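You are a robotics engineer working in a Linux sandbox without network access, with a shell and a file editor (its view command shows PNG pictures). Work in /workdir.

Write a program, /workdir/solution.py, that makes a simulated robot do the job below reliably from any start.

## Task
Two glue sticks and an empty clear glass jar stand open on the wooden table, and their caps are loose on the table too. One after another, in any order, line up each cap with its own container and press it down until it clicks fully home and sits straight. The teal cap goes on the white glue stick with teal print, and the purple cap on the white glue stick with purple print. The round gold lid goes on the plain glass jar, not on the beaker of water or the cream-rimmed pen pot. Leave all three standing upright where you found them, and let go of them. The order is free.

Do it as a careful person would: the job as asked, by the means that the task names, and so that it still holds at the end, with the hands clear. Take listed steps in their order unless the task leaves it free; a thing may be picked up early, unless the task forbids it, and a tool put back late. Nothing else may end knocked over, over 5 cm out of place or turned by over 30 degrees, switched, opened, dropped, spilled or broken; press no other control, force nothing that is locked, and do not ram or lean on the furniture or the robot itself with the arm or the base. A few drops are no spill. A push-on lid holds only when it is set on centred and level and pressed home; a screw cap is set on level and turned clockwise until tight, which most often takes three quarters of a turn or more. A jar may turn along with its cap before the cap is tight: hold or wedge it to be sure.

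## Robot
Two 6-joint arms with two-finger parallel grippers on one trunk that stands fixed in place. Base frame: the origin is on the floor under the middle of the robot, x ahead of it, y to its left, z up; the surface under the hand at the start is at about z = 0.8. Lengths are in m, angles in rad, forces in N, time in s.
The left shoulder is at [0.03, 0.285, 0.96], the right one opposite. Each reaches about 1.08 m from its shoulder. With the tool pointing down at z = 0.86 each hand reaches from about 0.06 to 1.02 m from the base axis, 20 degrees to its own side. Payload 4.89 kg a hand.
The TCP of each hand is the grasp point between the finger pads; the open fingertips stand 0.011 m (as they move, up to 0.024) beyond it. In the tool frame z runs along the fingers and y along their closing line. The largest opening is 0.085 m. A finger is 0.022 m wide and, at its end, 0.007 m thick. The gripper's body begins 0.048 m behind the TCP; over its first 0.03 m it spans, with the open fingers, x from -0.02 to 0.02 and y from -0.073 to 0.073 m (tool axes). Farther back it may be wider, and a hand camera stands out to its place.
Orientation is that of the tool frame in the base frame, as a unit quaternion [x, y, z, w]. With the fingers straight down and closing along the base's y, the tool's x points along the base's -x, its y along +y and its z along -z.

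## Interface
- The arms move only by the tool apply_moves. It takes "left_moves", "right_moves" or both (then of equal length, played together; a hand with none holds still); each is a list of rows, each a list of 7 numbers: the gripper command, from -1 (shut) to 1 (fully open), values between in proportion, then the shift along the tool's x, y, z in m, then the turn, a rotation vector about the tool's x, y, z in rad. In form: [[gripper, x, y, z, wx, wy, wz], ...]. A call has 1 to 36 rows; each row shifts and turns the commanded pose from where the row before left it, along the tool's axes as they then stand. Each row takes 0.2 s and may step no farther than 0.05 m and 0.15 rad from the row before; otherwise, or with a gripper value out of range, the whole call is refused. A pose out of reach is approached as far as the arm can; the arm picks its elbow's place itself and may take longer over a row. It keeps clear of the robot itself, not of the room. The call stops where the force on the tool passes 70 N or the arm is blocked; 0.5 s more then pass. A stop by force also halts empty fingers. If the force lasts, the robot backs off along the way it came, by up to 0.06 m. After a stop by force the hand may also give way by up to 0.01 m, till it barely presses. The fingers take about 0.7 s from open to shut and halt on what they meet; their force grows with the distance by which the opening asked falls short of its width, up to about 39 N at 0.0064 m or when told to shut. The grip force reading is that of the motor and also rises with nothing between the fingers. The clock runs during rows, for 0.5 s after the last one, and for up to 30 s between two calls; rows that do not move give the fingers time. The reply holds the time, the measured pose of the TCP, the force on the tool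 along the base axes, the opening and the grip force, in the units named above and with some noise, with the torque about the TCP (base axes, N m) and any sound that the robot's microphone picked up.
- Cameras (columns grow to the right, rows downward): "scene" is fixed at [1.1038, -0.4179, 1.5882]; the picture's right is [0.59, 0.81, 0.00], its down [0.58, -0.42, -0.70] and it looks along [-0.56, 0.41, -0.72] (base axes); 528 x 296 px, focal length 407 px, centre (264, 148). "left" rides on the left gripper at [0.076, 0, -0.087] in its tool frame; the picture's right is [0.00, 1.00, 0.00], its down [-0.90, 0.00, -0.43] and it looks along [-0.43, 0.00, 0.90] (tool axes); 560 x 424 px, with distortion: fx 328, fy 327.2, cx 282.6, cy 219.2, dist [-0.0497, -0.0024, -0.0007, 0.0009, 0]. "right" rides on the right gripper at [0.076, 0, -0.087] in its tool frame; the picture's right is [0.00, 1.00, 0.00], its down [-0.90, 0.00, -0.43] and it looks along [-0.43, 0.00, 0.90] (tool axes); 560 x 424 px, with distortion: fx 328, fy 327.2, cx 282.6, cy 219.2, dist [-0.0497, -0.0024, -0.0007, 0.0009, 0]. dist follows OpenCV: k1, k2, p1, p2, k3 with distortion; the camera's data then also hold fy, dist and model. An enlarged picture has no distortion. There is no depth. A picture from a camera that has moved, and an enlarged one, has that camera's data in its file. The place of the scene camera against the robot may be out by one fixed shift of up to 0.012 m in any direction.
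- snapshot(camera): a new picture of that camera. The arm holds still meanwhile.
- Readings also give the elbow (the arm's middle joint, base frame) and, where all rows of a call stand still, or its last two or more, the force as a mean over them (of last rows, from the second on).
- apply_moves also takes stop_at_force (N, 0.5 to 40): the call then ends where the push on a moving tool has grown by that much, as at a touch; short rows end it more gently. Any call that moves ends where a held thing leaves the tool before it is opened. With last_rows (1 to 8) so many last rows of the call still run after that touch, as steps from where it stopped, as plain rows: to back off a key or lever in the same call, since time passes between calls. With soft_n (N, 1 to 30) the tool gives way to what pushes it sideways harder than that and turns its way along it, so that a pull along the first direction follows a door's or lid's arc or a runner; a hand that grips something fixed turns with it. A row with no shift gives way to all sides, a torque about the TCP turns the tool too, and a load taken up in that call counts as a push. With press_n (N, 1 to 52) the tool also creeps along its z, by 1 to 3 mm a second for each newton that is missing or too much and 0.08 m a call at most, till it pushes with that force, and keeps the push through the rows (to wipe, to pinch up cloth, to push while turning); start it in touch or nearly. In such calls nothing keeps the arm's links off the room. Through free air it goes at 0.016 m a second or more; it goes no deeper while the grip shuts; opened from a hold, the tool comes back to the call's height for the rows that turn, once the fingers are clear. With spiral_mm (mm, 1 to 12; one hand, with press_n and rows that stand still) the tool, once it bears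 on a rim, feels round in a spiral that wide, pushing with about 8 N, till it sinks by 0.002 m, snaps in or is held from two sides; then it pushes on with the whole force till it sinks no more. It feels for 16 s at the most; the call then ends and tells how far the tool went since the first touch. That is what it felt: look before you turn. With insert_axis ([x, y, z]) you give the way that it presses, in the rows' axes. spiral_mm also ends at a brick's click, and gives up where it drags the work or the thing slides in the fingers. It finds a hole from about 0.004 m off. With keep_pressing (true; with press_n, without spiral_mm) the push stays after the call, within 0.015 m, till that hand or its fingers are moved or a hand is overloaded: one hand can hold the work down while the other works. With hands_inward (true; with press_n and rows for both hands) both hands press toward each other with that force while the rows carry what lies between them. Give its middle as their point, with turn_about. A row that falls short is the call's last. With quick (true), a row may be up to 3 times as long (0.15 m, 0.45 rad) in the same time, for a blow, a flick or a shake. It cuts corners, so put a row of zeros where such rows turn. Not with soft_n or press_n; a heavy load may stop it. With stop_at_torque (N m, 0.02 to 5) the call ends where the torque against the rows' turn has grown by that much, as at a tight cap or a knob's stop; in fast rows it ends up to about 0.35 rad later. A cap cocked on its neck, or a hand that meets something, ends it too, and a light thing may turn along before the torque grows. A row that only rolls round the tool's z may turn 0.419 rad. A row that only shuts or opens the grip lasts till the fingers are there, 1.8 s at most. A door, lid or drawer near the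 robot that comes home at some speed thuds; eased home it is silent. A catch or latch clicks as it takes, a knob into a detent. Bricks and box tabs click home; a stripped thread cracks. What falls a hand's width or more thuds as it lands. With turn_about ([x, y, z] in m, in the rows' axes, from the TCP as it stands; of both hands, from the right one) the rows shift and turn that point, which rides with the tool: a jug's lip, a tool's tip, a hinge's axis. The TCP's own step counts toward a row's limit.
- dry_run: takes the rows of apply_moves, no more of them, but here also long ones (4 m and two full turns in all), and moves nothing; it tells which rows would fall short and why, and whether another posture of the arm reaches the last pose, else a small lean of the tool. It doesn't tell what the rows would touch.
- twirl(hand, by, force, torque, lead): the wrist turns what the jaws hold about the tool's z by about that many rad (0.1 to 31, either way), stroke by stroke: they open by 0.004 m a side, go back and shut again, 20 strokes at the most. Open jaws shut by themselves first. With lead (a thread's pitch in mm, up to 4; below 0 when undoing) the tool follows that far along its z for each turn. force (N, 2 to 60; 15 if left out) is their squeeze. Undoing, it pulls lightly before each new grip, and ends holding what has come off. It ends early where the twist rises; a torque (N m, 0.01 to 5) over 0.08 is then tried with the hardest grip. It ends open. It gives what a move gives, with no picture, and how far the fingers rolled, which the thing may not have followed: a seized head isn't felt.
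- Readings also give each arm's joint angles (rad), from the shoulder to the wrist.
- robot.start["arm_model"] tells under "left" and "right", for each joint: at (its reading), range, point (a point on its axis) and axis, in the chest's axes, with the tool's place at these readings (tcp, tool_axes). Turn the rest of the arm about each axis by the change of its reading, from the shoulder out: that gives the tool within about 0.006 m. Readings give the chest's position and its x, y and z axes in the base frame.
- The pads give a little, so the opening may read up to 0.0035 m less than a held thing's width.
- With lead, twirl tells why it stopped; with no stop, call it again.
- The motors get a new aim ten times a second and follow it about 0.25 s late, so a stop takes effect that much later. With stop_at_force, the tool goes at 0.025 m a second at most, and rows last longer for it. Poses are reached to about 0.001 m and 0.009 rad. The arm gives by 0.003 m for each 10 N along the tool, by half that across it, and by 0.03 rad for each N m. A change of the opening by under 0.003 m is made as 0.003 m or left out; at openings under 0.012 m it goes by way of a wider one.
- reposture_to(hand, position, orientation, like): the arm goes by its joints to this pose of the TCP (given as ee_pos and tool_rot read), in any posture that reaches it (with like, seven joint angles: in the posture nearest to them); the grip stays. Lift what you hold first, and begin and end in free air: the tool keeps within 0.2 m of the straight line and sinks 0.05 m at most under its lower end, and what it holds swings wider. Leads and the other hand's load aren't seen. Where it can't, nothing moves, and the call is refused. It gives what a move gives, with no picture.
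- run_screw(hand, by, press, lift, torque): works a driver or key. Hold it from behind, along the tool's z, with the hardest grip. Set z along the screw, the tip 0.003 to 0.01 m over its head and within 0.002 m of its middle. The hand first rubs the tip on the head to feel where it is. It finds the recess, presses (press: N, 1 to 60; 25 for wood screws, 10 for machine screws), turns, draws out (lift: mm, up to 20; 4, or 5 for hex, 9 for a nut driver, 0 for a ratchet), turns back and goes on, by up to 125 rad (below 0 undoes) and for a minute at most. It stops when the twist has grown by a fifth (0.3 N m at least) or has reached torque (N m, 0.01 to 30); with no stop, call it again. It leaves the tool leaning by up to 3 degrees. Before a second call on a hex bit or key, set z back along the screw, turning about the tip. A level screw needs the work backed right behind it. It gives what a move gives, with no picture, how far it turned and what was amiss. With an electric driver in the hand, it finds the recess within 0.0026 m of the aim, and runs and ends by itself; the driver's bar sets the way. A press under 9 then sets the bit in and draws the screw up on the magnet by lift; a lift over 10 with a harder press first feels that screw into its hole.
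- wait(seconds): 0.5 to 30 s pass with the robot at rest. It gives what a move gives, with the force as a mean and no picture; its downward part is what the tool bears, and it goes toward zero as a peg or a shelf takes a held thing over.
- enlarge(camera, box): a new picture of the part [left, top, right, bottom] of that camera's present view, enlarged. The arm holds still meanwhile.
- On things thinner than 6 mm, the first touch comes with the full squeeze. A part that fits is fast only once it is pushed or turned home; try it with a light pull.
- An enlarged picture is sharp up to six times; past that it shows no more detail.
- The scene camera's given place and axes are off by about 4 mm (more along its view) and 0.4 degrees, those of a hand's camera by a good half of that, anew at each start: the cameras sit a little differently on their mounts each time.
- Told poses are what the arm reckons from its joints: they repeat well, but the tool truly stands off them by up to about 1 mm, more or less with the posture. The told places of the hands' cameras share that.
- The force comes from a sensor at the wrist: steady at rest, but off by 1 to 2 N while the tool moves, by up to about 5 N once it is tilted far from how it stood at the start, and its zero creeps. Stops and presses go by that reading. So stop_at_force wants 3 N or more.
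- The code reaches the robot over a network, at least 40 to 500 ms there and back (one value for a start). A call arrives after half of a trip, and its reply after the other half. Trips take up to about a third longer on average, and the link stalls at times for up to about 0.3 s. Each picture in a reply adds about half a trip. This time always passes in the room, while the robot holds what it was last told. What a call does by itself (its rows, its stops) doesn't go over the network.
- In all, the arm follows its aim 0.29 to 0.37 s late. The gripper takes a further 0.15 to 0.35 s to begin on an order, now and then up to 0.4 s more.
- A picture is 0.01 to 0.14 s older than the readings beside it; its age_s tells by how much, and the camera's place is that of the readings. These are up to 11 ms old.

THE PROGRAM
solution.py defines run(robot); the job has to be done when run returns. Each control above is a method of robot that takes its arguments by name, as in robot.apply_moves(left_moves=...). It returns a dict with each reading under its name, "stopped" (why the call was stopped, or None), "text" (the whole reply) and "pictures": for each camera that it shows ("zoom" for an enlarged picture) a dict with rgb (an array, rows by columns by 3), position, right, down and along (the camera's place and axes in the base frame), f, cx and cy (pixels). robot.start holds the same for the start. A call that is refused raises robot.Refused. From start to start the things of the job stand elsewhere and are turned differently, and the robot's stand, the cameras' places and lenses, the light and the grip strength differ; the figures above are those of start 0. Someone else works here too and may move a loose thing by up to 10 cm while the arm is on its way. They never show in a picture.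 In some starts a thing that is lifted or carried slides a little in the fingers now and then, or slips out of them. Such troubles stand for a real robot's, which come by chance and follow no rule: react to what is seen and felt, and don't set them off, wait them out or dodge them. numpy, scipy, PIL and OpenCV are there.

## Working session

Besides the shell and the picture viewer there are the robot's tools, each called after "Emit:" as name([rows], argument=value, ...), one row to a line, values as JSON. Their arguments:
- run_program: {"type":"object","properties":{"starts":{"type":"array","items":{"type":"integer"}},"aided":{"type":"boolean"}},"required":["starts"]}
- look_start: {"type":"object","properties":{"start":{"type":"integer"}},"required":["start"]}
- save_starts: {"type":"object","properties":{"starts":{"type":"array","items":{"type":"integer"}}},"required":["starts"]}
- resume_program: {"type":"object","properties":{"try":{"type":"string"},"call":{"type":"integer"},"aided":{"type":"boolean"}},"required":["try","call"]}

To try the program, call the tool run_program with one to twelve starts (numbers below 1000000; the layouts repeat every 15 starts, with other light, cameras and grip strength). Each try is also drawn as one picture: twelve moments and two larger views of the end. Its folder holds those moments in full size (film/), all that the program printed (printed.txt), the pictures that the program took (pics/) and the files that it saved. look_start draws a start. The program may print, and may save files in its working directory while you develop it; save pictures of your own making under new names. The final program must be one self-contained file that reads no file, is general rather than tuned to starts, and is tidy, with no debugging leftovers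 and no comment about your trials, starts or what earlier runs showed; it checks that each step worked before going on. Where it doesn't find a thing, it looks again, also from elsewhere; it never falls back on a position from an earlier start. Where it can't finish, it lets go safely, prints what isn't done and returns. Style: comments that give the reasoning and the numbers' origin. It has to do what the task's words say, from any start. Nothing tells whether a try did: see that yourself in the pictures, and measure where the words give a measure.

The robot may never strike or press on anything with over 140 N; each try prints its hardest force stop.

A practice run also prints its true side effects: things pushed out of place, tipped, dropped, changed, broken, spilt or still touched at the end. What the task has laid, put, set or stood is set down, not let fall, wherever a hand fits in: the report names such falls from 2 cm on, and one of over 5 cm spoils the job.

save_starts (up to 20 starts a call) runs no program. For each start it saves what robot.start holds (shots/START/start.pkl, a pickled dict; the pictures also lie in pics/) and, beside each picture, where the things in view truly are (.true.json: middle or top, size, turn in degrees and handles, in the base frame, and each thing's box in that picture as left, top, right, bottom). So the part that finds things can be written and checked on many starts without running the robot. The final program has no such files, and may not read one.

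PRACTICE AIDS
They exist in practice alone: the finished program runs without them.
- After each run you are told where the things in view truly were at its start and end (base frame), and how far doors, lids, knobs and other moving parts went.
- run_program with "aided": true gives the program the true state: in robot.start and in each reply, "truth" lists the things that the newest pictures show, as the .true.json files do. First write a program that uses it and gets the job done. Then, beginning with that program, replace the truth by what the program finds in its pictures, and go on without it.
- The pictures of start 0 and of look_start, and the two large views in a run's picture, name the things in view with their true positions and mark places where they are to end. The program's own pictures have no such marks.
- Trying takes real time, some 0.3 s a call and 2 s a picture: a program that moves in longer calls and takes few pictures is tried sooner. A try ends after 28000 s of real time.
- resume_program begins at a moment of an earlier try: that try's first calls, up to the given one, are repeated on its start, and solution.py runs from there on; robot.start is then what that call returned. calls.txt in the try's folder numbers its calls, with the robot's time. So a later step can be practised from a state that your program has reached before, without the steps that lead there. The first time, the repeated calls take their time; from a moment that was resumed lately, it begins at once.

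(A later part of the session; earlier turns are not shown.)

```bash
cd /workdir && cat src/a_model.py && cat src/b_vision.py
```

```text
"""Puts the caps on two glue sticks and the lid on a glass jar.

All six things are bodies of revolution of known size, so they are found and measured by
fitting their outlines to pictures from the hand cameras. Each cover (cap or lid) is picked
up, measured in the fingers, centred over its container, slid on until it meets its catch,
let go, and pressed home with the shut fingertips. Lengths are in m unless marked.
"""
from dataclasses import dataclass

import cv2
import numpy as np
from scipy.ndimage import maximum_filter
from scipy.spatial.transform import Rotation

UP = np.array([0.0, 0.0, 1.0])
FLAT = np.array([1.0, 1.0, 0.0])
TABLE = 0.8          # as given; each camera refines it from the things standing on it
OPEN = 0.085         # largest opening of the jaws
CARRY = TABLE + 0.175   # TCP height at which a held cap clears the lidded jar by 2 cm
LOOK = TABLE + 0.24     # TCP height that also clears bottles and other tall clutter
SURVEY = TABLE + 0.3    # from here a cap is still some 20 px wide


class Setback(Exception):
    """A step did not work out; the pair is begun anew from what is then seen."""


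def outline_mm(*rows):
    """Edges of a body of revolution, given in mm above its foot and from its axis.

    ('near' | 'far' | 'all', height, radius, rounding, samples) is that part of a circle as
    the camera sees it; ('side', from height, radius, to height, samples) the two flanks.
    """
    return tuple((part, z / 1000, r / 1000, more / 1000, n) for part, z, r, more, n in rows)


@dataclass(frozen=True)
class Cover:
    radius: float
    height: float
    outline: tuple
    crown: tuple      # the edges that still stand out once it is on its container
    grip: float       # height above the foot at which the pads take it
    inset: float      # how far behind the fingertips that spot lies
    opening: float    # of the jaws, to come down around it
    sidle: float      # how far off centre the hand comes down and goes up


@dataclass(frozen=True)
class Container:
    radius: float
    height: float
    outline: tuple
    covered: tuple    # the edges that still show with the cover on or just above it
    ledge: float      # lowest edge on which a cover that is off centre comes to rest
    home: float       # height of the cover's foot once it has clicked home


# Sizes are measured from enlarged pictures of the things. The lid is as wide as the open
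# jaws, so they come down where it is narrower and slide along to its middle.
CAP_CROWN = outline_mm(('side', 6, 12.46, 33, 30), ('far', 33.7, 11.45, 1, 36))
CAP = Cover(0.0125, 0.035, outline_mm(('near', 0, 12.46, 0, 30)) + CAP_CROWN, CAP_CROWN,
            grip=0.020, inset=0.012, opening=0.045, sidle=0.0)
LID_CROWN = outline_mm(
    ('near', 10.7, 42.43, 0, 40), ('side', 11, 42.45, 22, 10), ('far', 22.6, 40, 2.5, 60))
LID = Cover(0.0425, 0.025, LID_CROWN, LID_CROWN,
            grip=0.018, inset=0.0045, opening=OPEN, sidle=0.028)
STICK_BODY = outline_mm(
    ('near', 1, 12.53, 0, 16), ('side', 2, 12.55, 13, 8), ('side', 21, 12.26, 56, 26),
    ('near', 59, 12.12, 0, 20))
STICK = Container(0.0125, 0.0875, STICK_BODY + outline_mm(
    ('near', 61.5, 10.24, 0, 18), ('side', 63, 10.25, 81, 16), ('far', 86, 9.06, 0, 20)),
    covered=STICK_BODY, ledge=0.0825, home=0.062)
JAR_BODY = outline_mm(('near', 3.9, 42.3, 0, 40), ('side', 8, 42.35, 101, 50))
JAR = Container(0.0425, 0.1042, JAR_BODY + outline_mm(
    ('all', 104.2, 42.35, 0, 50), ('all', 104.2, 39.35, 0, 40)),
    covered=JAR_BODY, ledge=0.1042, home=0.095)


@dataclass(eq=False)
class Thing:
    name: str
    kind: object
    tint: str
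    foot: np.ndarray = None    # middle of its lower end, base frame; None while not found
    cover: object = None       # of a container: the cap or lid that belongs on it
    seat: object = None        # of a container: how that cover was last seen to sit on it


def turn(vector):
    return cv2.Rodrigues(np.asarray(vector, float))[0]


def unit(v):
    return v / np.maximum(np.linalg.norm(v, axis=-1, keepdims=True), 1e-12)


def length(v):
    return float(np.linalg.norm(v))


def ramp(x, low, high):
    return np.clip((x - low) / (high - low), 0, 1)


def ring(radius, z, count=8):
    angles = np.arange(count) * 2 * np.pi / count
    return np.c_[radius * np.cos(angles), radius * np.sin(angles), np.full(count, z)]


def grid(*spans):
    """All combinations of the given values, one in each row of the last axis."""
    return np.stack(np.meshgrid(*spans, indexing='ij'), -1)


def around(reach, step):
    n = int(round(reach / step))
    return np.arange(-n, n + 1) * step


def hull(kind, foot, axis=UP, margin=0.0):
    """Points on the two end circles of the cylinder that encloses a thing."""
    across = np.linalg.svd(axis[None])[2][1:]
    circle = ring(kind.radius + margin, 0, 16)[:, :2] @ across
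    return np.r_[foot + circle, foot + circle + kind.height * axis]


def fingertip(opening):
    """Tool z of the fingertips: they swing on 57 mm links, from 0.011 (open) to 0.024."""
    return np.sqrt(0.0572 ** 2 - (opening / 2 - 0.005) ** 2) - 0.033


def hand_boxes(opening):
    """The hand as boxes (x, y and z ranges, tool frame), from its data and its pictures."""
    tip, half = fingertip(opening), opening / 2
    finger = [((-0.011, 0.011), (half, half + 0.007), (tip - 0.038, tip)),
              ((-0.011, 0.011), (half, half + 0.014), (tip - 0.042, tip - 0.006)),
              ((-0.02, 0.02), (half, half + 0.031), (-0.06, tip - 0.04))]
    return finger + [(x, (-y[1], -y[0]), z) for x, y, z in finger] + [
        ((-0.02, 0.02), (-0.073, 0.073), (-0.1, -0.048)),     # palm and knuckles
        ((-0.055, 0.045), (-0.04, 0.04), (-0.2, -0.083)),     # wrist
        ((0.045, 0.1), (-0.022, 0.022), (-0.115, -0.083))]    # camera


# ---------------------------------------------------------------------------- pictures

def sample(image, pixels):
    """The image at the given pixels (any shape, two dimensions at least), 0 outside."""
    pixels = pixels.astype(np.float32)
    flat = pixels.reshape(-1, pixels.shape[-2], 2)
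    parts = [cv2.remap(image, flat[i:i + 30000], None, cv2.INTER_LINEAR)
             for i in range(0, len(flat), 30000)]
    return np.concatenate(parts).reshape(*pixels.shape[:-1], -1)


@dataclass
class Fit:
    foot: np.ndarray
    axis: np.ndarray
    spread: np.ndarray    # covariance of the foot
    quality: float        # 0.25 to 0.6 on the real thing, under 0.14 beside it

    @property
    def good(self):
        return self.quality > 0.18


class Picture:
    """An undistorted picture with the camera that took it."""

    def __init__(self, data, shift=np.zeros(3), twist=np.zeros(3)):
        rgb, self.f = data['rgb'], data['f']
        self.centre = np.array([data['cx'], data['cy']]) - 0.5
        self.eye = np.array(data['position']) + shift
        self.axes = np.array([data['right'], data['down'], data['along']]) @ turn(twist).T
        if 'dist' in data:
            cx, cy = self.centre
            lens, ideal = (np.array([[self.f, 0, cx], [0, fy, cy], [0, 0, 1]])
                           for fy in (data['fy'], self.f))
            rgb = cv2.undistort(rgb, lens, np.array(data['dist'], float), None, ideal)
        self.rgb = rgb  #DBG
        # In logarithms an edge or a colour is the same in light and shade; the 25 keeps
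        # the grain of dark parts from counting.
        self.log = cv2.GaussianBlur(np.log(rgb.astype(np.float32) + 25), (0, 0), 0.8)
        self.free = np.zeros(rgb.shape[:2], np.float32)
        self.free[6:-6, 6:-6] = 1
        self.fields, self.tints = {}, None

    def project(self, points):
        c = (points - self.eye) @ self.axes.T
        return self.centre + self.f * c[..., :2] / np.maximum(c[..., 2:], 0.01)

    def at(self, image, points):
        return sample(image, self.project(points))[..., 0]

    def hide(self, points):
        """Marks what lies behind the convex body with these corners as unseen."""
        corners = cv2.convexHull(np.clip(self.project(points), -2e4, 2e4).astype(np.int32))
        cv2.fillConvexPoly(self.free, corners, 0)

    def tint(self, name):
        """How well each pixel fits a colour, 0 to 1.

        Colours are taken against the picture's median, the wooden table, which cancels the
        camera's cast. Each ramp runs from just beyond the wood to the thing's own value.
        """
        if self.tints is None:
            r, g, b = np.moveaxis(self.log - np.median(self.log[self.free > 0], 0), -1, 0)
            green, blue, light = 2 * g - r - b, b - r, (r + g + b) / 3
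            self.tints = {'purple': ramp(-green, 0.08, 0.4) * ramp(blue, 0, 0.2),
                          'teal': ramp(green, 0.08, 0.35) * ramp(blue, 0.2, 0.45),
                          'gold': ramp(green, 0.07, 0.17) * ramp(-blue, -0.3, -0.12),
                          'white': ramp(blue, 0, 0.25) * ramp(light, -0.3, 0.1)}
        return self.tints[name]

    def field(self, blur):
        """Edge direction (as doubled angle) at each pixel, less that of the surroundings.

        Scaling by the picture's own grain lets the faint edges of glass count as much as
        strong ones; subtracting the surroundings removes the lines of the wood.
        """
        if blur not in self.fields:
            gx, gy = cv2.Sobel(self.log, -1, 1, 0), cv2.Sobel(self.log, -1, 0, 1)
            tensor = np.stack([gx * gx - gy * gy, 2 * gx * gy, gx * gx + gy * gy], -1).sum(2)
            tensor = cv2.GaussianBlur(tensor, (0, 0), 0.7)
            way = tensor[..., :2] / (tensor[..., 2:] + 3 * np.median(tensor[..., 2]) + 1e-6)
            self.fields[blur] = (cv2.GaussianBlur(way, (0, 0), blur)
                                 - cv2.GaussianBlur(way, (0, 0), 3 * blur + 5))
        return self.fields[blur]

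    def contour(self, outline, foot, axis):
        """Samples along a thing's visible edges: points, pixels and the pixels' normals."""
        foot = np.asarray(foot)[..., None, :]
        toward = self.eye - foot
        toward = toward - (toward @ axis)[..., None] * axis
        away = np.linalg.norm(toward, axis=-1)
        u = unit(toward)
        v = np.cross(axis, u)
        points, tangents, rounding = [], [], []
        for part, z, radius, more, count in outline:
            graze = np.arccos(radius / np.maximum(away, radius))
            s = (np.arange(count) + 0.5) / count * 2 - 1
            angle = {'side': graze * np.sign(s), 'near': graze * s, 'all': np.pi * s + 0 * graze,
                     'far': np.pi + (np.pi - graze) * s}[part][..., None]
            cos, sin = np.cos(angle), np.sin(angle)
            flank = part == 'side'
            heights = z + (more - z) * np.abs(s) * flank
            points.append(foot + heights[:, None] * axis + radius * (cos * u + sin * v))
            tangents.append(np.sign(sin) * axis if flank else cos * v - sin * u)
            rounding.append(np.full(count, 0 if flank else more))
        points, tangents = np.concatenate(points, -2), np.concatenate(tangents, -2)
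        pixels = self.project(points)
        normals = unit(self.project(points + 1e-4 * tangents) - pixels)[..., ::-1] * [-1, 1]
        scale = self.f / np.maximum((points - self.eye) @ self.axes[2], 0.01)
        return points, pixels + normals * (np.concatenate(rounding) * scale)[..., None], normals

    def match(self, outline, feet, axis=UP, blur=1.0):
        """How well the outline lies on edges at each of the places; about 0 by chance."""
        _, pixels, normals = self.contour(outline, feet, axis)
        way, seen = sample(self.field(blur), pixels), sample(self.free, pixels)[..., 0]
        nx, ny = normals[..., 0], normals[..., 1]
        agree = way[..., 0] * (nx * nx - ny * ny) + way[..., 1] * 2 * nx * ny
        return (agree * seen).sum(-1) / np.maximum(seen.sum(-1), 0.5 * seen.shape[-1])

    def nearest_edges(self, pixels, normals, reach):
        """For each sample, how far along its normal the edge lies (px), and its contrast."""
        steps = around(reach + 1, 0.5)
        line = pixels[:, None] + steps[:, None] * normals[:, None]
        along = (normals[:, ::-1] * [1, -1])[:, None]
        profile = np.mean([sample(self.log, line + k * along) for k in around(3, 1.5)], 0)
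        slope = np.linalg.norm(profile[:, 2:] - profile[:, :-2], axis=-1)
        before, here, after, steps = slope[:, :-2], slope[:, 1:-1], slope[:, 2:], steps[2:-2]
        peaks = (here >= before) & (here > after)
        best = np.arange(len(pixels)), np.argmax(peaks * here * np.exp(-(steps / reach) ** 2), 1)
        a, b, c = before[best], here[best], after[best]
        shift = steps[best[1]] + 0.25 * peaks[best] * (a - c) / np.minimum(a - 2 * b + c, -1e-6)
        return shift, b * peaks[best] * sample(self.free, line)[..., 0].min(1)

    def fit(self, outline, foot, axis, shifts, tilts=()):
        """Moves an outline onto its edges by least squares.

        shifts and tilts are the ways in which it may move, each as long as is likely.
        """
        ways = np.array([np.r_[s, 0, 0, 0] for s in shifts] + [np.r_[0, 0, 0, t] for t in tilts])
        gone = np.zeros(len(ways))
        for reach in (9, 9, 7, 7, 5, 4, 3, 3, 3):
            points, pixels, normals = self.contour(outline, foot, axis)
            shift, contrast = self.nearest_edges(pixels, normals, reach)
            off_axis = (normals * (pixels - self.centre)).sum(1) / self.f
            pull = np.c_[normals, -off_axis] @ self.axes
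            pull *= (self.f / ((points - self.eye) @ self.axes[2]))[:, None]
            middle = points.mean(0)
            jacobian = np.c_[pull, np.cross(points - middle, pull)] @ ways.T
            # Edges under 3 % contrast and those far from the outline count less.
            weight = np.minimum(contrast / 0.03, 1) / (1 + (4 * shift / reach) ** 2)
            normal = jacobian.T @ (jacobian * weight[:, None]) + np.eye(len(ways))
            step = np.linalg.solve(normal, jacobian.T @ (weight * shift) - gone)
            gone += step
            move = step @ ways
            tilt = turn(move[3:])
            foot, axis = middle + move[:3] + tilt @ (foot - middle), tilt @ axis
        spread = ways[:, :3].T @ np.linalg.solve(normal, ways[:, :3])
        return Fit(foot, axis, spread, float(self.match(outline, foot[None], axis)[0]))

    def search(self, outline, feet, axes, shifts, tilts=()):
        """The best fit from among the given places (1 mm apart) and axes.

        Soft shading can outdo a sharp edge in the blurred match, so the five best places
        are all fitted, and judged only then.
        """
        feet = feet.reshape(-1, 3)
        blur = round(max(1.0, 0.0005 * self.f / length(feet.mean(0) - self.eye)), 1)
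        scores = np.array([self.match(outline, feet, axis, blur) for axis in axes])
        fits = []
        for _ in range(5):
            i, j = np.unravel_index(scores.argmax(), scores.shape)
            fits.append(self.fit(outline, feet[j], axes[i], shifts, tilts))
            scores[:, np.linalg.norm(feet - feet[j], axis=1) < 0.0018] = -1
        best = max(fits, key=lambda fit: fit.quality)
        dbg_fit(self, outline, best.foot, best.axis)  #DBG
        return best

    def shows(self, tint, points):
        """Whether most of the points have that colour.

        Green against red and blue hardly changes with light or camera: wood and white are
        near 0, the lid 0.2, teal over 0.4 and purple under -0.4.
        """
        pixels = self.project(points)[None]
        seen = sample(self.free, pixels)[0, :, 0] > 0.9
        if not seen.any():
            return False
        green = np.median(sample(self.log, pixels)[0, seen] @ [-1, 2, -1])
        dbg('   green', tint, round(green, 2))  #DBG
        return {'purple': green < -0.2, 'teal': green > 0.25, 'gold': 0.11 < green < 0.4}[tint]

    def evidence(self, thing, feet):
        """Signs in a wide picture that the thing stands at each of the places."""
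        if thing.kind is JAR:
            sparse = [(*row[:4], row[4] // 4 * 2) for row in JAR.outline[:3]]
            return 5 * self.match(sparse, feet, blur=2.0)
        feet, tint = feet[:, None], self.tint(thing.tint)

        def share(image, offsets):
            return self.at(image, feet + offsets).mean(1)

        if thing.kind is LID:     # gold within its rim, and not outside
            return (share(tint, np.r_[ring(0.032, 0.02), ring(0.012, 0.02, 3)])
                    - share(tint, ring(0.066, 0.014)))
        if thing.kind is CAP:     # a lone blob of its size, standing or lying
            disc = ring(1, 0)[:, :2] @ self.axes[:2]
            return (share(tint, 0.008 * disc + 0.016 * UP)
                    - 1.5 * share(tint, 0.034 * disc + 0.016 * UP))
        # A stick is a narrow white column with a coloured ring at its shoulder.
        front = unit((self.eye - feet) * FLAT)
        side, white = np.cross(UP, front), self.tint('white')
        column = np.outer([0.01, 0.03, 0.045, 0.075, 0.085], UP)
        beside = np.minimum(share(white, column + 0.02 * side), share(white, column - 0.02 * side))
        body = (share(white, column + 0.008 * front) - 0.5 * beside
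                - share(tint, column[1:] + 0.008 * front))
        arc = around(0.9, 0.45)[:, None]
        band = share(cv2.dilate(tint, np.ones((3, 3))),
                     0.0605 * UP + 0.0115 * (front * np.cos(arc) + side * np.sin(arc)))
        return np.clip(body, 0, 1) * (0.25 + 1.5 * np.minimum(band, 0.5))


def likely_places(pictures, thing, xs, ys):
    """Places on the table where wide pictures suggest the thing, the likeliest first."""
    feet = grid(xs, ys, [TABLE])[:, :, 0]
    body = np.r_[ring(thing.kind.radius, 0, 3), ring(thing.kind.radius, thing.kind.height, 3)]
    total, weight = np.zeros(feet.shape[:2]), np.zeros(feet.shape[:2])
    for picture in pictures:
        seen = picture.at(picture.free, feet[:, :, None] + body).mean(-1) > 0.8
        if seen.any():
            # A view counts fully from 0.9 px per mm on.
            worth = np.minimum(picture.f / np.linalg.norm(feet[seen] - picture.eye, axis=1) / 900, 1)
            total[seen] += worth * picture.evidence(thing, feet[seen])
            weight[seen] += worth
    score = total / (weight + 0.7)     # so that several views outweigh a single one
    peaks = (score == maximum_filter(score, 13)) & (score > max(0.08, 0.3 * score.max()))
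    order = np.argsort(-score[peaks])[:4]
    dbg('places', thing.name, [(*feet[peaks][i][:2].round(3).tolist(), round(score[peaks][i], 2)) for i in order])  #DBG
    return list(feet[peaks][order])
```

```bash
cd /workdir && cat src/c_arm.py && cat src/dbg.py && cat build.py ed.py sm.py dv.py
```

```text
# -------------------------------------------------------------------------------- arms

class Pose:
    """A pose of the TCP with the jaws' closing line level.

    At yaw 0 the jaws close along y. lean swings the fingers from straight down toward the
    heading; the camera rides on the other side.
    """

    def __init__(self, p, yaw, lean):
        self.p, self.yaw, self.lean = np.array(p, float), yaw, lean
        self.R = turn([0, 0, yaw]) @ turn([0, -lean, 0]) @ np.diag([-1.0, 1.0, -1.0])
        self.heading = np.array([np.cos(yaw), np.sin(yaw), 0.0])

    @classmethod
    def placing(cls, point, spot, yaw, lean):
        """The pose that puts a point of the tool frame on a spot in the room."""
        return cls(spot - cls(spot, yaw, lean).R @ point, yaw, lean)

    def shifted(self, shift):
        return Pose(self.p + shift, self.yaw, self.lean)

    def raised(self, z):
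        return self.shifted(UP * max(0.0, z - self.p[2]))

    def toward(self, other, s):
        return Pose(self.p + s * (other.p - self.p), self.yaw + s * (other.yaw - self.yaw),
                    self.lean + s * (other.lean - self.lean))


@dataclass
class Hold:
    """A cover in the fingers; all in the tool frame."""
    thing: Thing
    foot: np.ndarray
    axis: np.ndarray
    axis_bias: np.ndarray = None    # what a fit got wrong while it still stood on the table


class Arm:
    """Moves one arm. Rows are steps from the commanded pose, so that is tracked as aim."""

    def __init__(self, robot, name):
        self.robot, self.name, self.reading = robot, name, robot.start
        self.model = {k: np.array(v, float) for k, v in robot.start['arm_model'][name].items()}
        self.chest = np.array(robot.start['chest position'])
        self.base = self.chest + self.model['point'][0]
        self.opening, self.hold, self.clicks = OPEN, None, 0
        self.aim = Pose(self.p, np.arctan2(-self.R[0, 1], self.R[1, 1]), np.arcsin(-self.R[2, 0]))
        # Beside the trunk, where it is neither in the other arm's way nor over the work.
        self.parked = Pose([0.4, np.sign(self.base[1]) * 0.5, TABLE + 0.35], 0.0, 0.0)
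        self.camera = Camera(self)

    def read(self, what):
        return np.array(self.reading[f'{self.name}_{what}'])

    @property
    def p(self):
        return self.read('ee_pos')

    @property
    def R(self):
        return Rotation.from_quat(self.read('tool_rot')).as_matrix()

    @property
    def push(self):
        """Upward force on the tool."""
        return float(self.read('wrist_force')[2])

    def carried(self):
        """Foot and axis of the held cover in the base frame."""
        return self.p + self.R @ self.hold.foot, self.R @ self.hold.axis

    def bearing(self, spot):
        return float(np.arctan2(spot[1] - self.base[1], spot[0] - self.base[0]))

    def reaches(self, pose):
        """Inverse kinematics on the arm's model, with every joint 0.25 rad off its stops."""
        model = self.model
        low, high = model['range'].T
        spare = 0.25 * (high > low)
        angles = model['at'].copy()
        for _ in range(25):
            R, shift, axes, points = np.eye(3), np.zeros(3), [], []
            for axis, point, angle in zip(model['axis'], model['point'], angles - model['at']):
                axes.append(R @ axis)
                points.append(R @ point + shift)
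                R = R @ turn(axis * angle)
                shift = points[-1] - R @ point
            tcp = R @ model['tcp'] + shift
            spin = cv2.Rodrigues(pose.R @ (R @ model['tool_axes'].T).T)[0].ravel()
            error = np.r_[pose.p - self.chest - tcp, 0.3 * spin]
            if length(error) < 5e-4:
                return True
            jacobian = np.c_[np.cross(axes, tcp - np.array(points)), 0.3 * np.array(axes)].T
            step = jacobian.T @ np.linalg.solve(jacobian @ jacobian.T + 1e-5 * np.eye(6), error)
            step /= max(1.0, 2 * np.abs(step).max())
            angles = np.clip(angles + step, low + spare, high - spare)
        return False

    def send(self, rows, **options):
        """Plays rows; True if they ran to their end. Notes clicks and a lost cover."""
        grip, before = self.opening / OPEN * 2 - 1, self.p
        rows = [[grip, *map(float, row)] for row in rows]
        self.reading = self.robot.apply_moves(**{f'{self.name}_moves': rows}, **options)
        self.clicks += 'snap' in str(self.reading.get('heard'))
        dbg_reply(self)  #DBG
        if self.reading['stopped']:
            self.take_up_pose()
        if self.hold and not self.grips(self.hold.thing):
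            lost, self.hold = self.hold.thing, None
            lost.foot = (before + self.p) / 2 * FLAT + TABLE * UP
            raise Setback(f'the {lost.name} left the fingers')
        return not self.reading['stopped']

    def take_up_pose(self):
        """After a stop the robot's commanded pose is where the hand stands."""
        self.aim = Pose(self.p, self.aim.yaw, self.aim.lean)
        self.aim.R = self.R

    def grips(self, thing):
        # The pads give, so the opening may read up to 3.5 mm under the thing's width.
        return -0.004 < self.read('width') - 2 * thing.kind.radius < 0.002

    def move(self, goal, step=0.04, **options):
        """A straight move. Two still rows at its end let pose and force settle."""
        start = self.aim
        swing = abs(goal.yaw - start.yaw) + abs(goal.lean - start.lean)
        count = int(max(1, np.ceil(length(goal.p - start.p) / step), np.ceil(swing / 0.12)))
        way = [start] + [start.toward(goal, (i + 1) / count) for i in range(count)]
        rows = [np.r_[a.R.T @ (b.p - a.p), cv2.Rodrigues(a.R.T @ b.R)[0].ravel()]
                for a, b in zip(way, way[1:])] + [np.zeros(6)] * 2
        self.aim = goal
        return all(self.send(rows[i:i + 36], **options) for i in range(0, len(rows), 36))

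    def go(self, goal, **options):
        """A move through free air, which has to arrive."""
        for _ in range(3):
            if not self.move(goal, 0.025 if self.hold else 0.04, **options):
                raise Setback(f'the {self.name} hand met something on its way')
            # Poses are reached to about 1 mm and 0.009 rad; more means that aim is stale.
            if length(self.p - goal.p) < 0.003 and length(self.R - goal.R) < 0.025:
                return
            dbg('SHORT', mm(self.p - goal.p), length(self.R - goal.R))  #DBG
            self.take_up_pose()
        raise Setback(f'the {self.name} hand does not get there')

    def feel_to(self, goal):
        """A slow move close to things, which ends at a touch."""
        self.go(goal, stop_at_force=6)

    def travel(self, goal):
        """Goes to a pose at carrying height or above: up first, then across."""
        if self.aim.p[2] < CARRY - 0.002:
            self.go(self.aim.raised(CARRY))
        if length(goal.p - self.aim.p) + length(goal.R - self.aim.R) > 1e-4:
            self.go(goal)

    def lower(self, goal):
        """Goes straight to a goal below at 5 mm/s, until it bears on something with 4 N."""
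        start = self.aim
        if not self.move(goal, step=0.001, stop_at_force=4):
            # After such a touch the robot keeps its commanded pose on the line.
            self.aim = start.toward(goal, (self.p[2] - start.p[2]) / (goal.p[2] - start.p[2]))

    def nudge(self, shift):
        return self.move(self.aim.shifted(shift))

    def fingers(self, opening):
        if opening != self.opening:
            self.opening = opening
            self.send([np.zeros(6)])


class Camera:
    """An arm's camera, which calibrates itself on the things that it sees.

    Its mount is off by a few mm and mrad. A thing seen from two sides seems to be in two
    places then, and a Kalman filter takes the mount from that. Its state: the mount's shift
    (0-2) and twist (3-5) in the tool frame, the table's height (6), and for each thing seen
    x, y and its height over the table.
    """

    def __init__(self, arm):
        data = arm.robot.start['pictures'][arm.name]
        self.arm = arm
        self.at = (data['position'] - arm.p) @ arm.R
        self.axes = np.array([data['right'], data['down'], data['along']]) @ arm.R
        self.f, self.centre = data['f'], np.array([data['cx'], data['cy']])
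        self.size = np.array(data['rgb'].shape[1::-1])
        self.state = np.r_[np.zeros(6), TABLE]
        self.spread = np.diag(np.r_[[0.002] * 3, [0.003] * 3, 0.002] ** 2)
        self.slots = {}

    @property
    def table(self):
        return self.state[6]

    def develop(self, data, own_load):
        arm = self.arm
        picture = Picture(data, arm.R @ self.state[:3], arm.R @ self.state[3:6])
        if not own_load:
            for box in hand_boxes(float(arm.read('width')))[:6]:
                corners = grid(*(np.add(span, [-0.002, 0.002]) for span in box)).reshape(-1, 3)
                picture.hide(arm.p + corners @ arm.R.T)
            if arm.hold:
                picture.hide(hull(arm.hold.thing.kind, *arm.carried(), margin=0.001))
        return picture

    def wide(self):
        reply = self.arm.robot.snapshot(camera=self.arm.name)
        dbg_truth(reply)  #DBG
        return self.develop(reply['pictures'][self.arm.name], False)

    def close(self, points, own_load=False):
        """An enlarged picture of these points. own_load: the held cover is its subject."""
        c = ((points - self.arm.p) @ self.arm.R - self.at) @ self.axes.T
        pixels = self.centre + self.f * c[:, :2] / c[:, 2:]
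        low, high = pixels.min(0), pixels.max(0)
        half = self.size / 2 * np.clip(((high - low + 12) / self.size).max(), 1 / 6, 0.99)
        middle = np.clip((low + high) / 2, half, self.size - half)
        box = [int(v) for v in np.r_[middle - half, middle + half]]
        reply = self.arm.robot.enlarge(camera=self.arm.name, box=box)
        dbg_truth(reply)  #DBG
        return self.develop(reply['pictures']['zoom'], own_load)

    def viewpoint(self, spot, swing, height, slant=0.15):
        """A pose at that height from which the spot is seen, or None if out of reach.

        The spot lies slant rad from the fingers' direction: 0.15 is the part of the picture
        that a held lid leaves free. It is seen 25 degrees or more from the vertical, so that
        flanks show.
        """
        yaw = self.arm.bearing(spot) + swing
        for lean in 0.45 - slant + np.arange(0, 0.5, 0.15):
            R = Pose(spot, yaw, lean).R
            ray, eye = R @ [-np.sin(slant), 0, np.cos(slant)], R @ self.at
            pose = Pose(spot + ray * (height + eye[2] - spot[2]) / ray[2] - eye, yaw, lean)
            if self.arm.reaches(pose):
                return pose
        return None

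    def learn(self, thing, fit, picture):
        """Takes in a sighting of a standing thing and returns where its foot is."""
        if thing not in self.slots:
            self.slots[thing] = np.arange(3) + len(self.state)
            self.state, self.spread = np.r_[self.state, 0, 0, 0], np.pad(self.spread, (0, 3))
        slot, R = self.slots[thing], self.arm.R
        ray = fit.foot + UP * thing.kind.height / 2 - picture.eye
        effect = np.zeros((3, len(self.state)))
        effect[:, :3], effect[:, 3:6] = -R, -np.cross(R.T, ray).T
        effect[:, 6], effect[:, slot] = UP, np.eye(3)
        # The arm's own reckoning scatters by 0.25 mm, and distance from size by 0.3 %.
        noise = fit.spread + 0.00025 ** 2 * np.eye(3) + 0.003 ** 2 * np.outer(ray, ray)
        for anew in (False, True):
            if anew:    # it has been moved, or is seen for the first time
                self.state[slot] = fit.foot * FLAT
                self.spread[slot], self.spread[:, slot] = 0, 0
                self.spread[slot, slot] = np.array([0.05, 0.05, 0.0002]) ** 2
            surprise = fit.foot - self.state[slot] - UP * self.table
            scatter = effect @ self.spread @ effect.T + noise
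            odds = surprise @ np.linalg.solve(scatter, surprise)
            dbg('   learn', thing.name, anew, mm(surprise), round(odds, 1))  #DBG
            if odds < 20:
                gain = self.spread @ effect.T @ np.linalg.inv(scatter)
                self.state = self.state + gain @ surprise
                self.spread = self.spread - gain @ effect @ self.spread
                break
        dbg('   mount', mm(self.state[:6], 1), mm(self.table), 'foot', mm(self.state[slot]))  #DBG
        return self.state[slot] + UP * self.table
import time, pickle, cv2, numpy as np
np.set_printoptions(suppress=True, linewidth=200, legacy='1.25')
_LOG = {'f': None, 'n': 0, 'save': True, 't': 0.0}
def dbg(*a):
    if _LOG['f'] is None: _LOG['f'] = open('log.txt', 'w')
    print(f"[{_LOG['t']:.0f}]", *a, file=_LOG['f'], flush=True)
def mm(v, d=2): return (np.asarray(v) * 1000).round(d)
def dbg_fit(pic, outline, foot, axis):
    _LOG['n'] += 1
    if not _LOG['save']: return
    im = (pic.rgb * (0.6 + 0.4 * pic.free[..., None])).astype(np.uint8)
    for p in pic.contour(outline, foot, axis)[1]:
        if abs(p).max() < 5000: cv2.circle(im, tuple(int(v) for v in p * 16), 12, (255, 0, 0), -1, cv2.LINE_AA, 4)
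    _LOG['last'] = im
    if _LOG['save'] is True: cv2.imwrite(f"fit{_LOG['n']:03d}.jpg", im[..., ::-1])
def dbg_truth(reply):
    for t in reply.get('truth') or []:
        if any(w in t['name'] for w in ('glue', 'lid', 'jar')) and 'size' in t:
            key = (t['name'], tuple(t['centre']), t.get('tilt'))
            if key not in _LOG.setdefault('seen', set()):
                _LOG['seen'].add(key); dbg('      TRUTH', *key)
def dbg_reply(arm):
    r = arm.reading; _LOG['t'] = r['t']
    if r.get('heard'): dbg('  HEARD', r['heard'])
    if r['stopped']: dbg('  STOP', r['stopped'][:260], 'F', arm.read('wrist_force'))
import sys
final='final' in sys.argv
s=''.join(open(f'/workdir/src/{f}.py').read() for f in ('a_model','b_vision','c_arm','d_job'))
if final: s=''.join(l for l in s.splitlines(True) if '#DBG' not in l)
else:
    s+=open('/workdir/src/dbg.py').read()
    for a in sys.argv[1:]: s+=open(a).read()
open('/workdir/solution.py','w').write(s); compile(s,'solution.py','exec'); print(len(s.splitlines()),'lines')
A,B,C,D,E=('/workdir/src/%s.py'%f for f in('a_model','b_vision','c_arm','d_job','dbg'))
def sub(f,a,b):
    s=open(f).read(); assert s.count(a)==1,(f,s.count(a),a); open(f,'w').write(s.replace(a,b))
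def cut(f,a,b,new):
    s=open(f).read(); assert s.count(a)==1,(f,s.count(a),a); i=s.index(a); j=s.index(b,i); open(f,'w').write(s[:i]+new+s[j:])
import sys,glob,re
for d in sorted(glob.glob(f'/workdir/runs/{sys.argv[1]}*'),key=lambda s:int(s.split('start')[1])):
    print('==',d[14:]); pat=sys.argv[2] if len(sys.argv)>2 else 'SETBACK|MOVED|thud|left the tool|SHORT|LAG'
    for l in open(d+'/log.txt'):
        if re.search(pat,l): print(l.rstrip()[:int(sys.argv[3]) if len(sys.argv)>3 else 130])
import glob,sys,os
os.chdir('/workdir')
for _f in ('dbg','a_model','b_vision'): exec(open(f'/workdir/src/{_f}.py').read())
from montage import montage
_LOG['save']='mem'
def dbg(*a): pass
RUNS=['runs/010_start12']+sorted(glob.glob('runs/011*'))
def load(): return {f:pickle.load(open(f+'/db.pkl','rb')) for f in RUNS}
KN={'glue stick':STICK,'glue stick cap':CAP,'lid':LID,'button jar':JAR}
import json
from PIL import Image
def pics(run,cam='zoom'):
    out=[]
    for f in sorted(glob.glob(f'runs/{run}/pics/*_{cam}.json')):
        d=json.load(open(f)); d['rgb']=np.array(Image.open(f[:-4]+'png').convert('RGB')); d['file']=f[-13:-5]; out.append(d)
    return out
```

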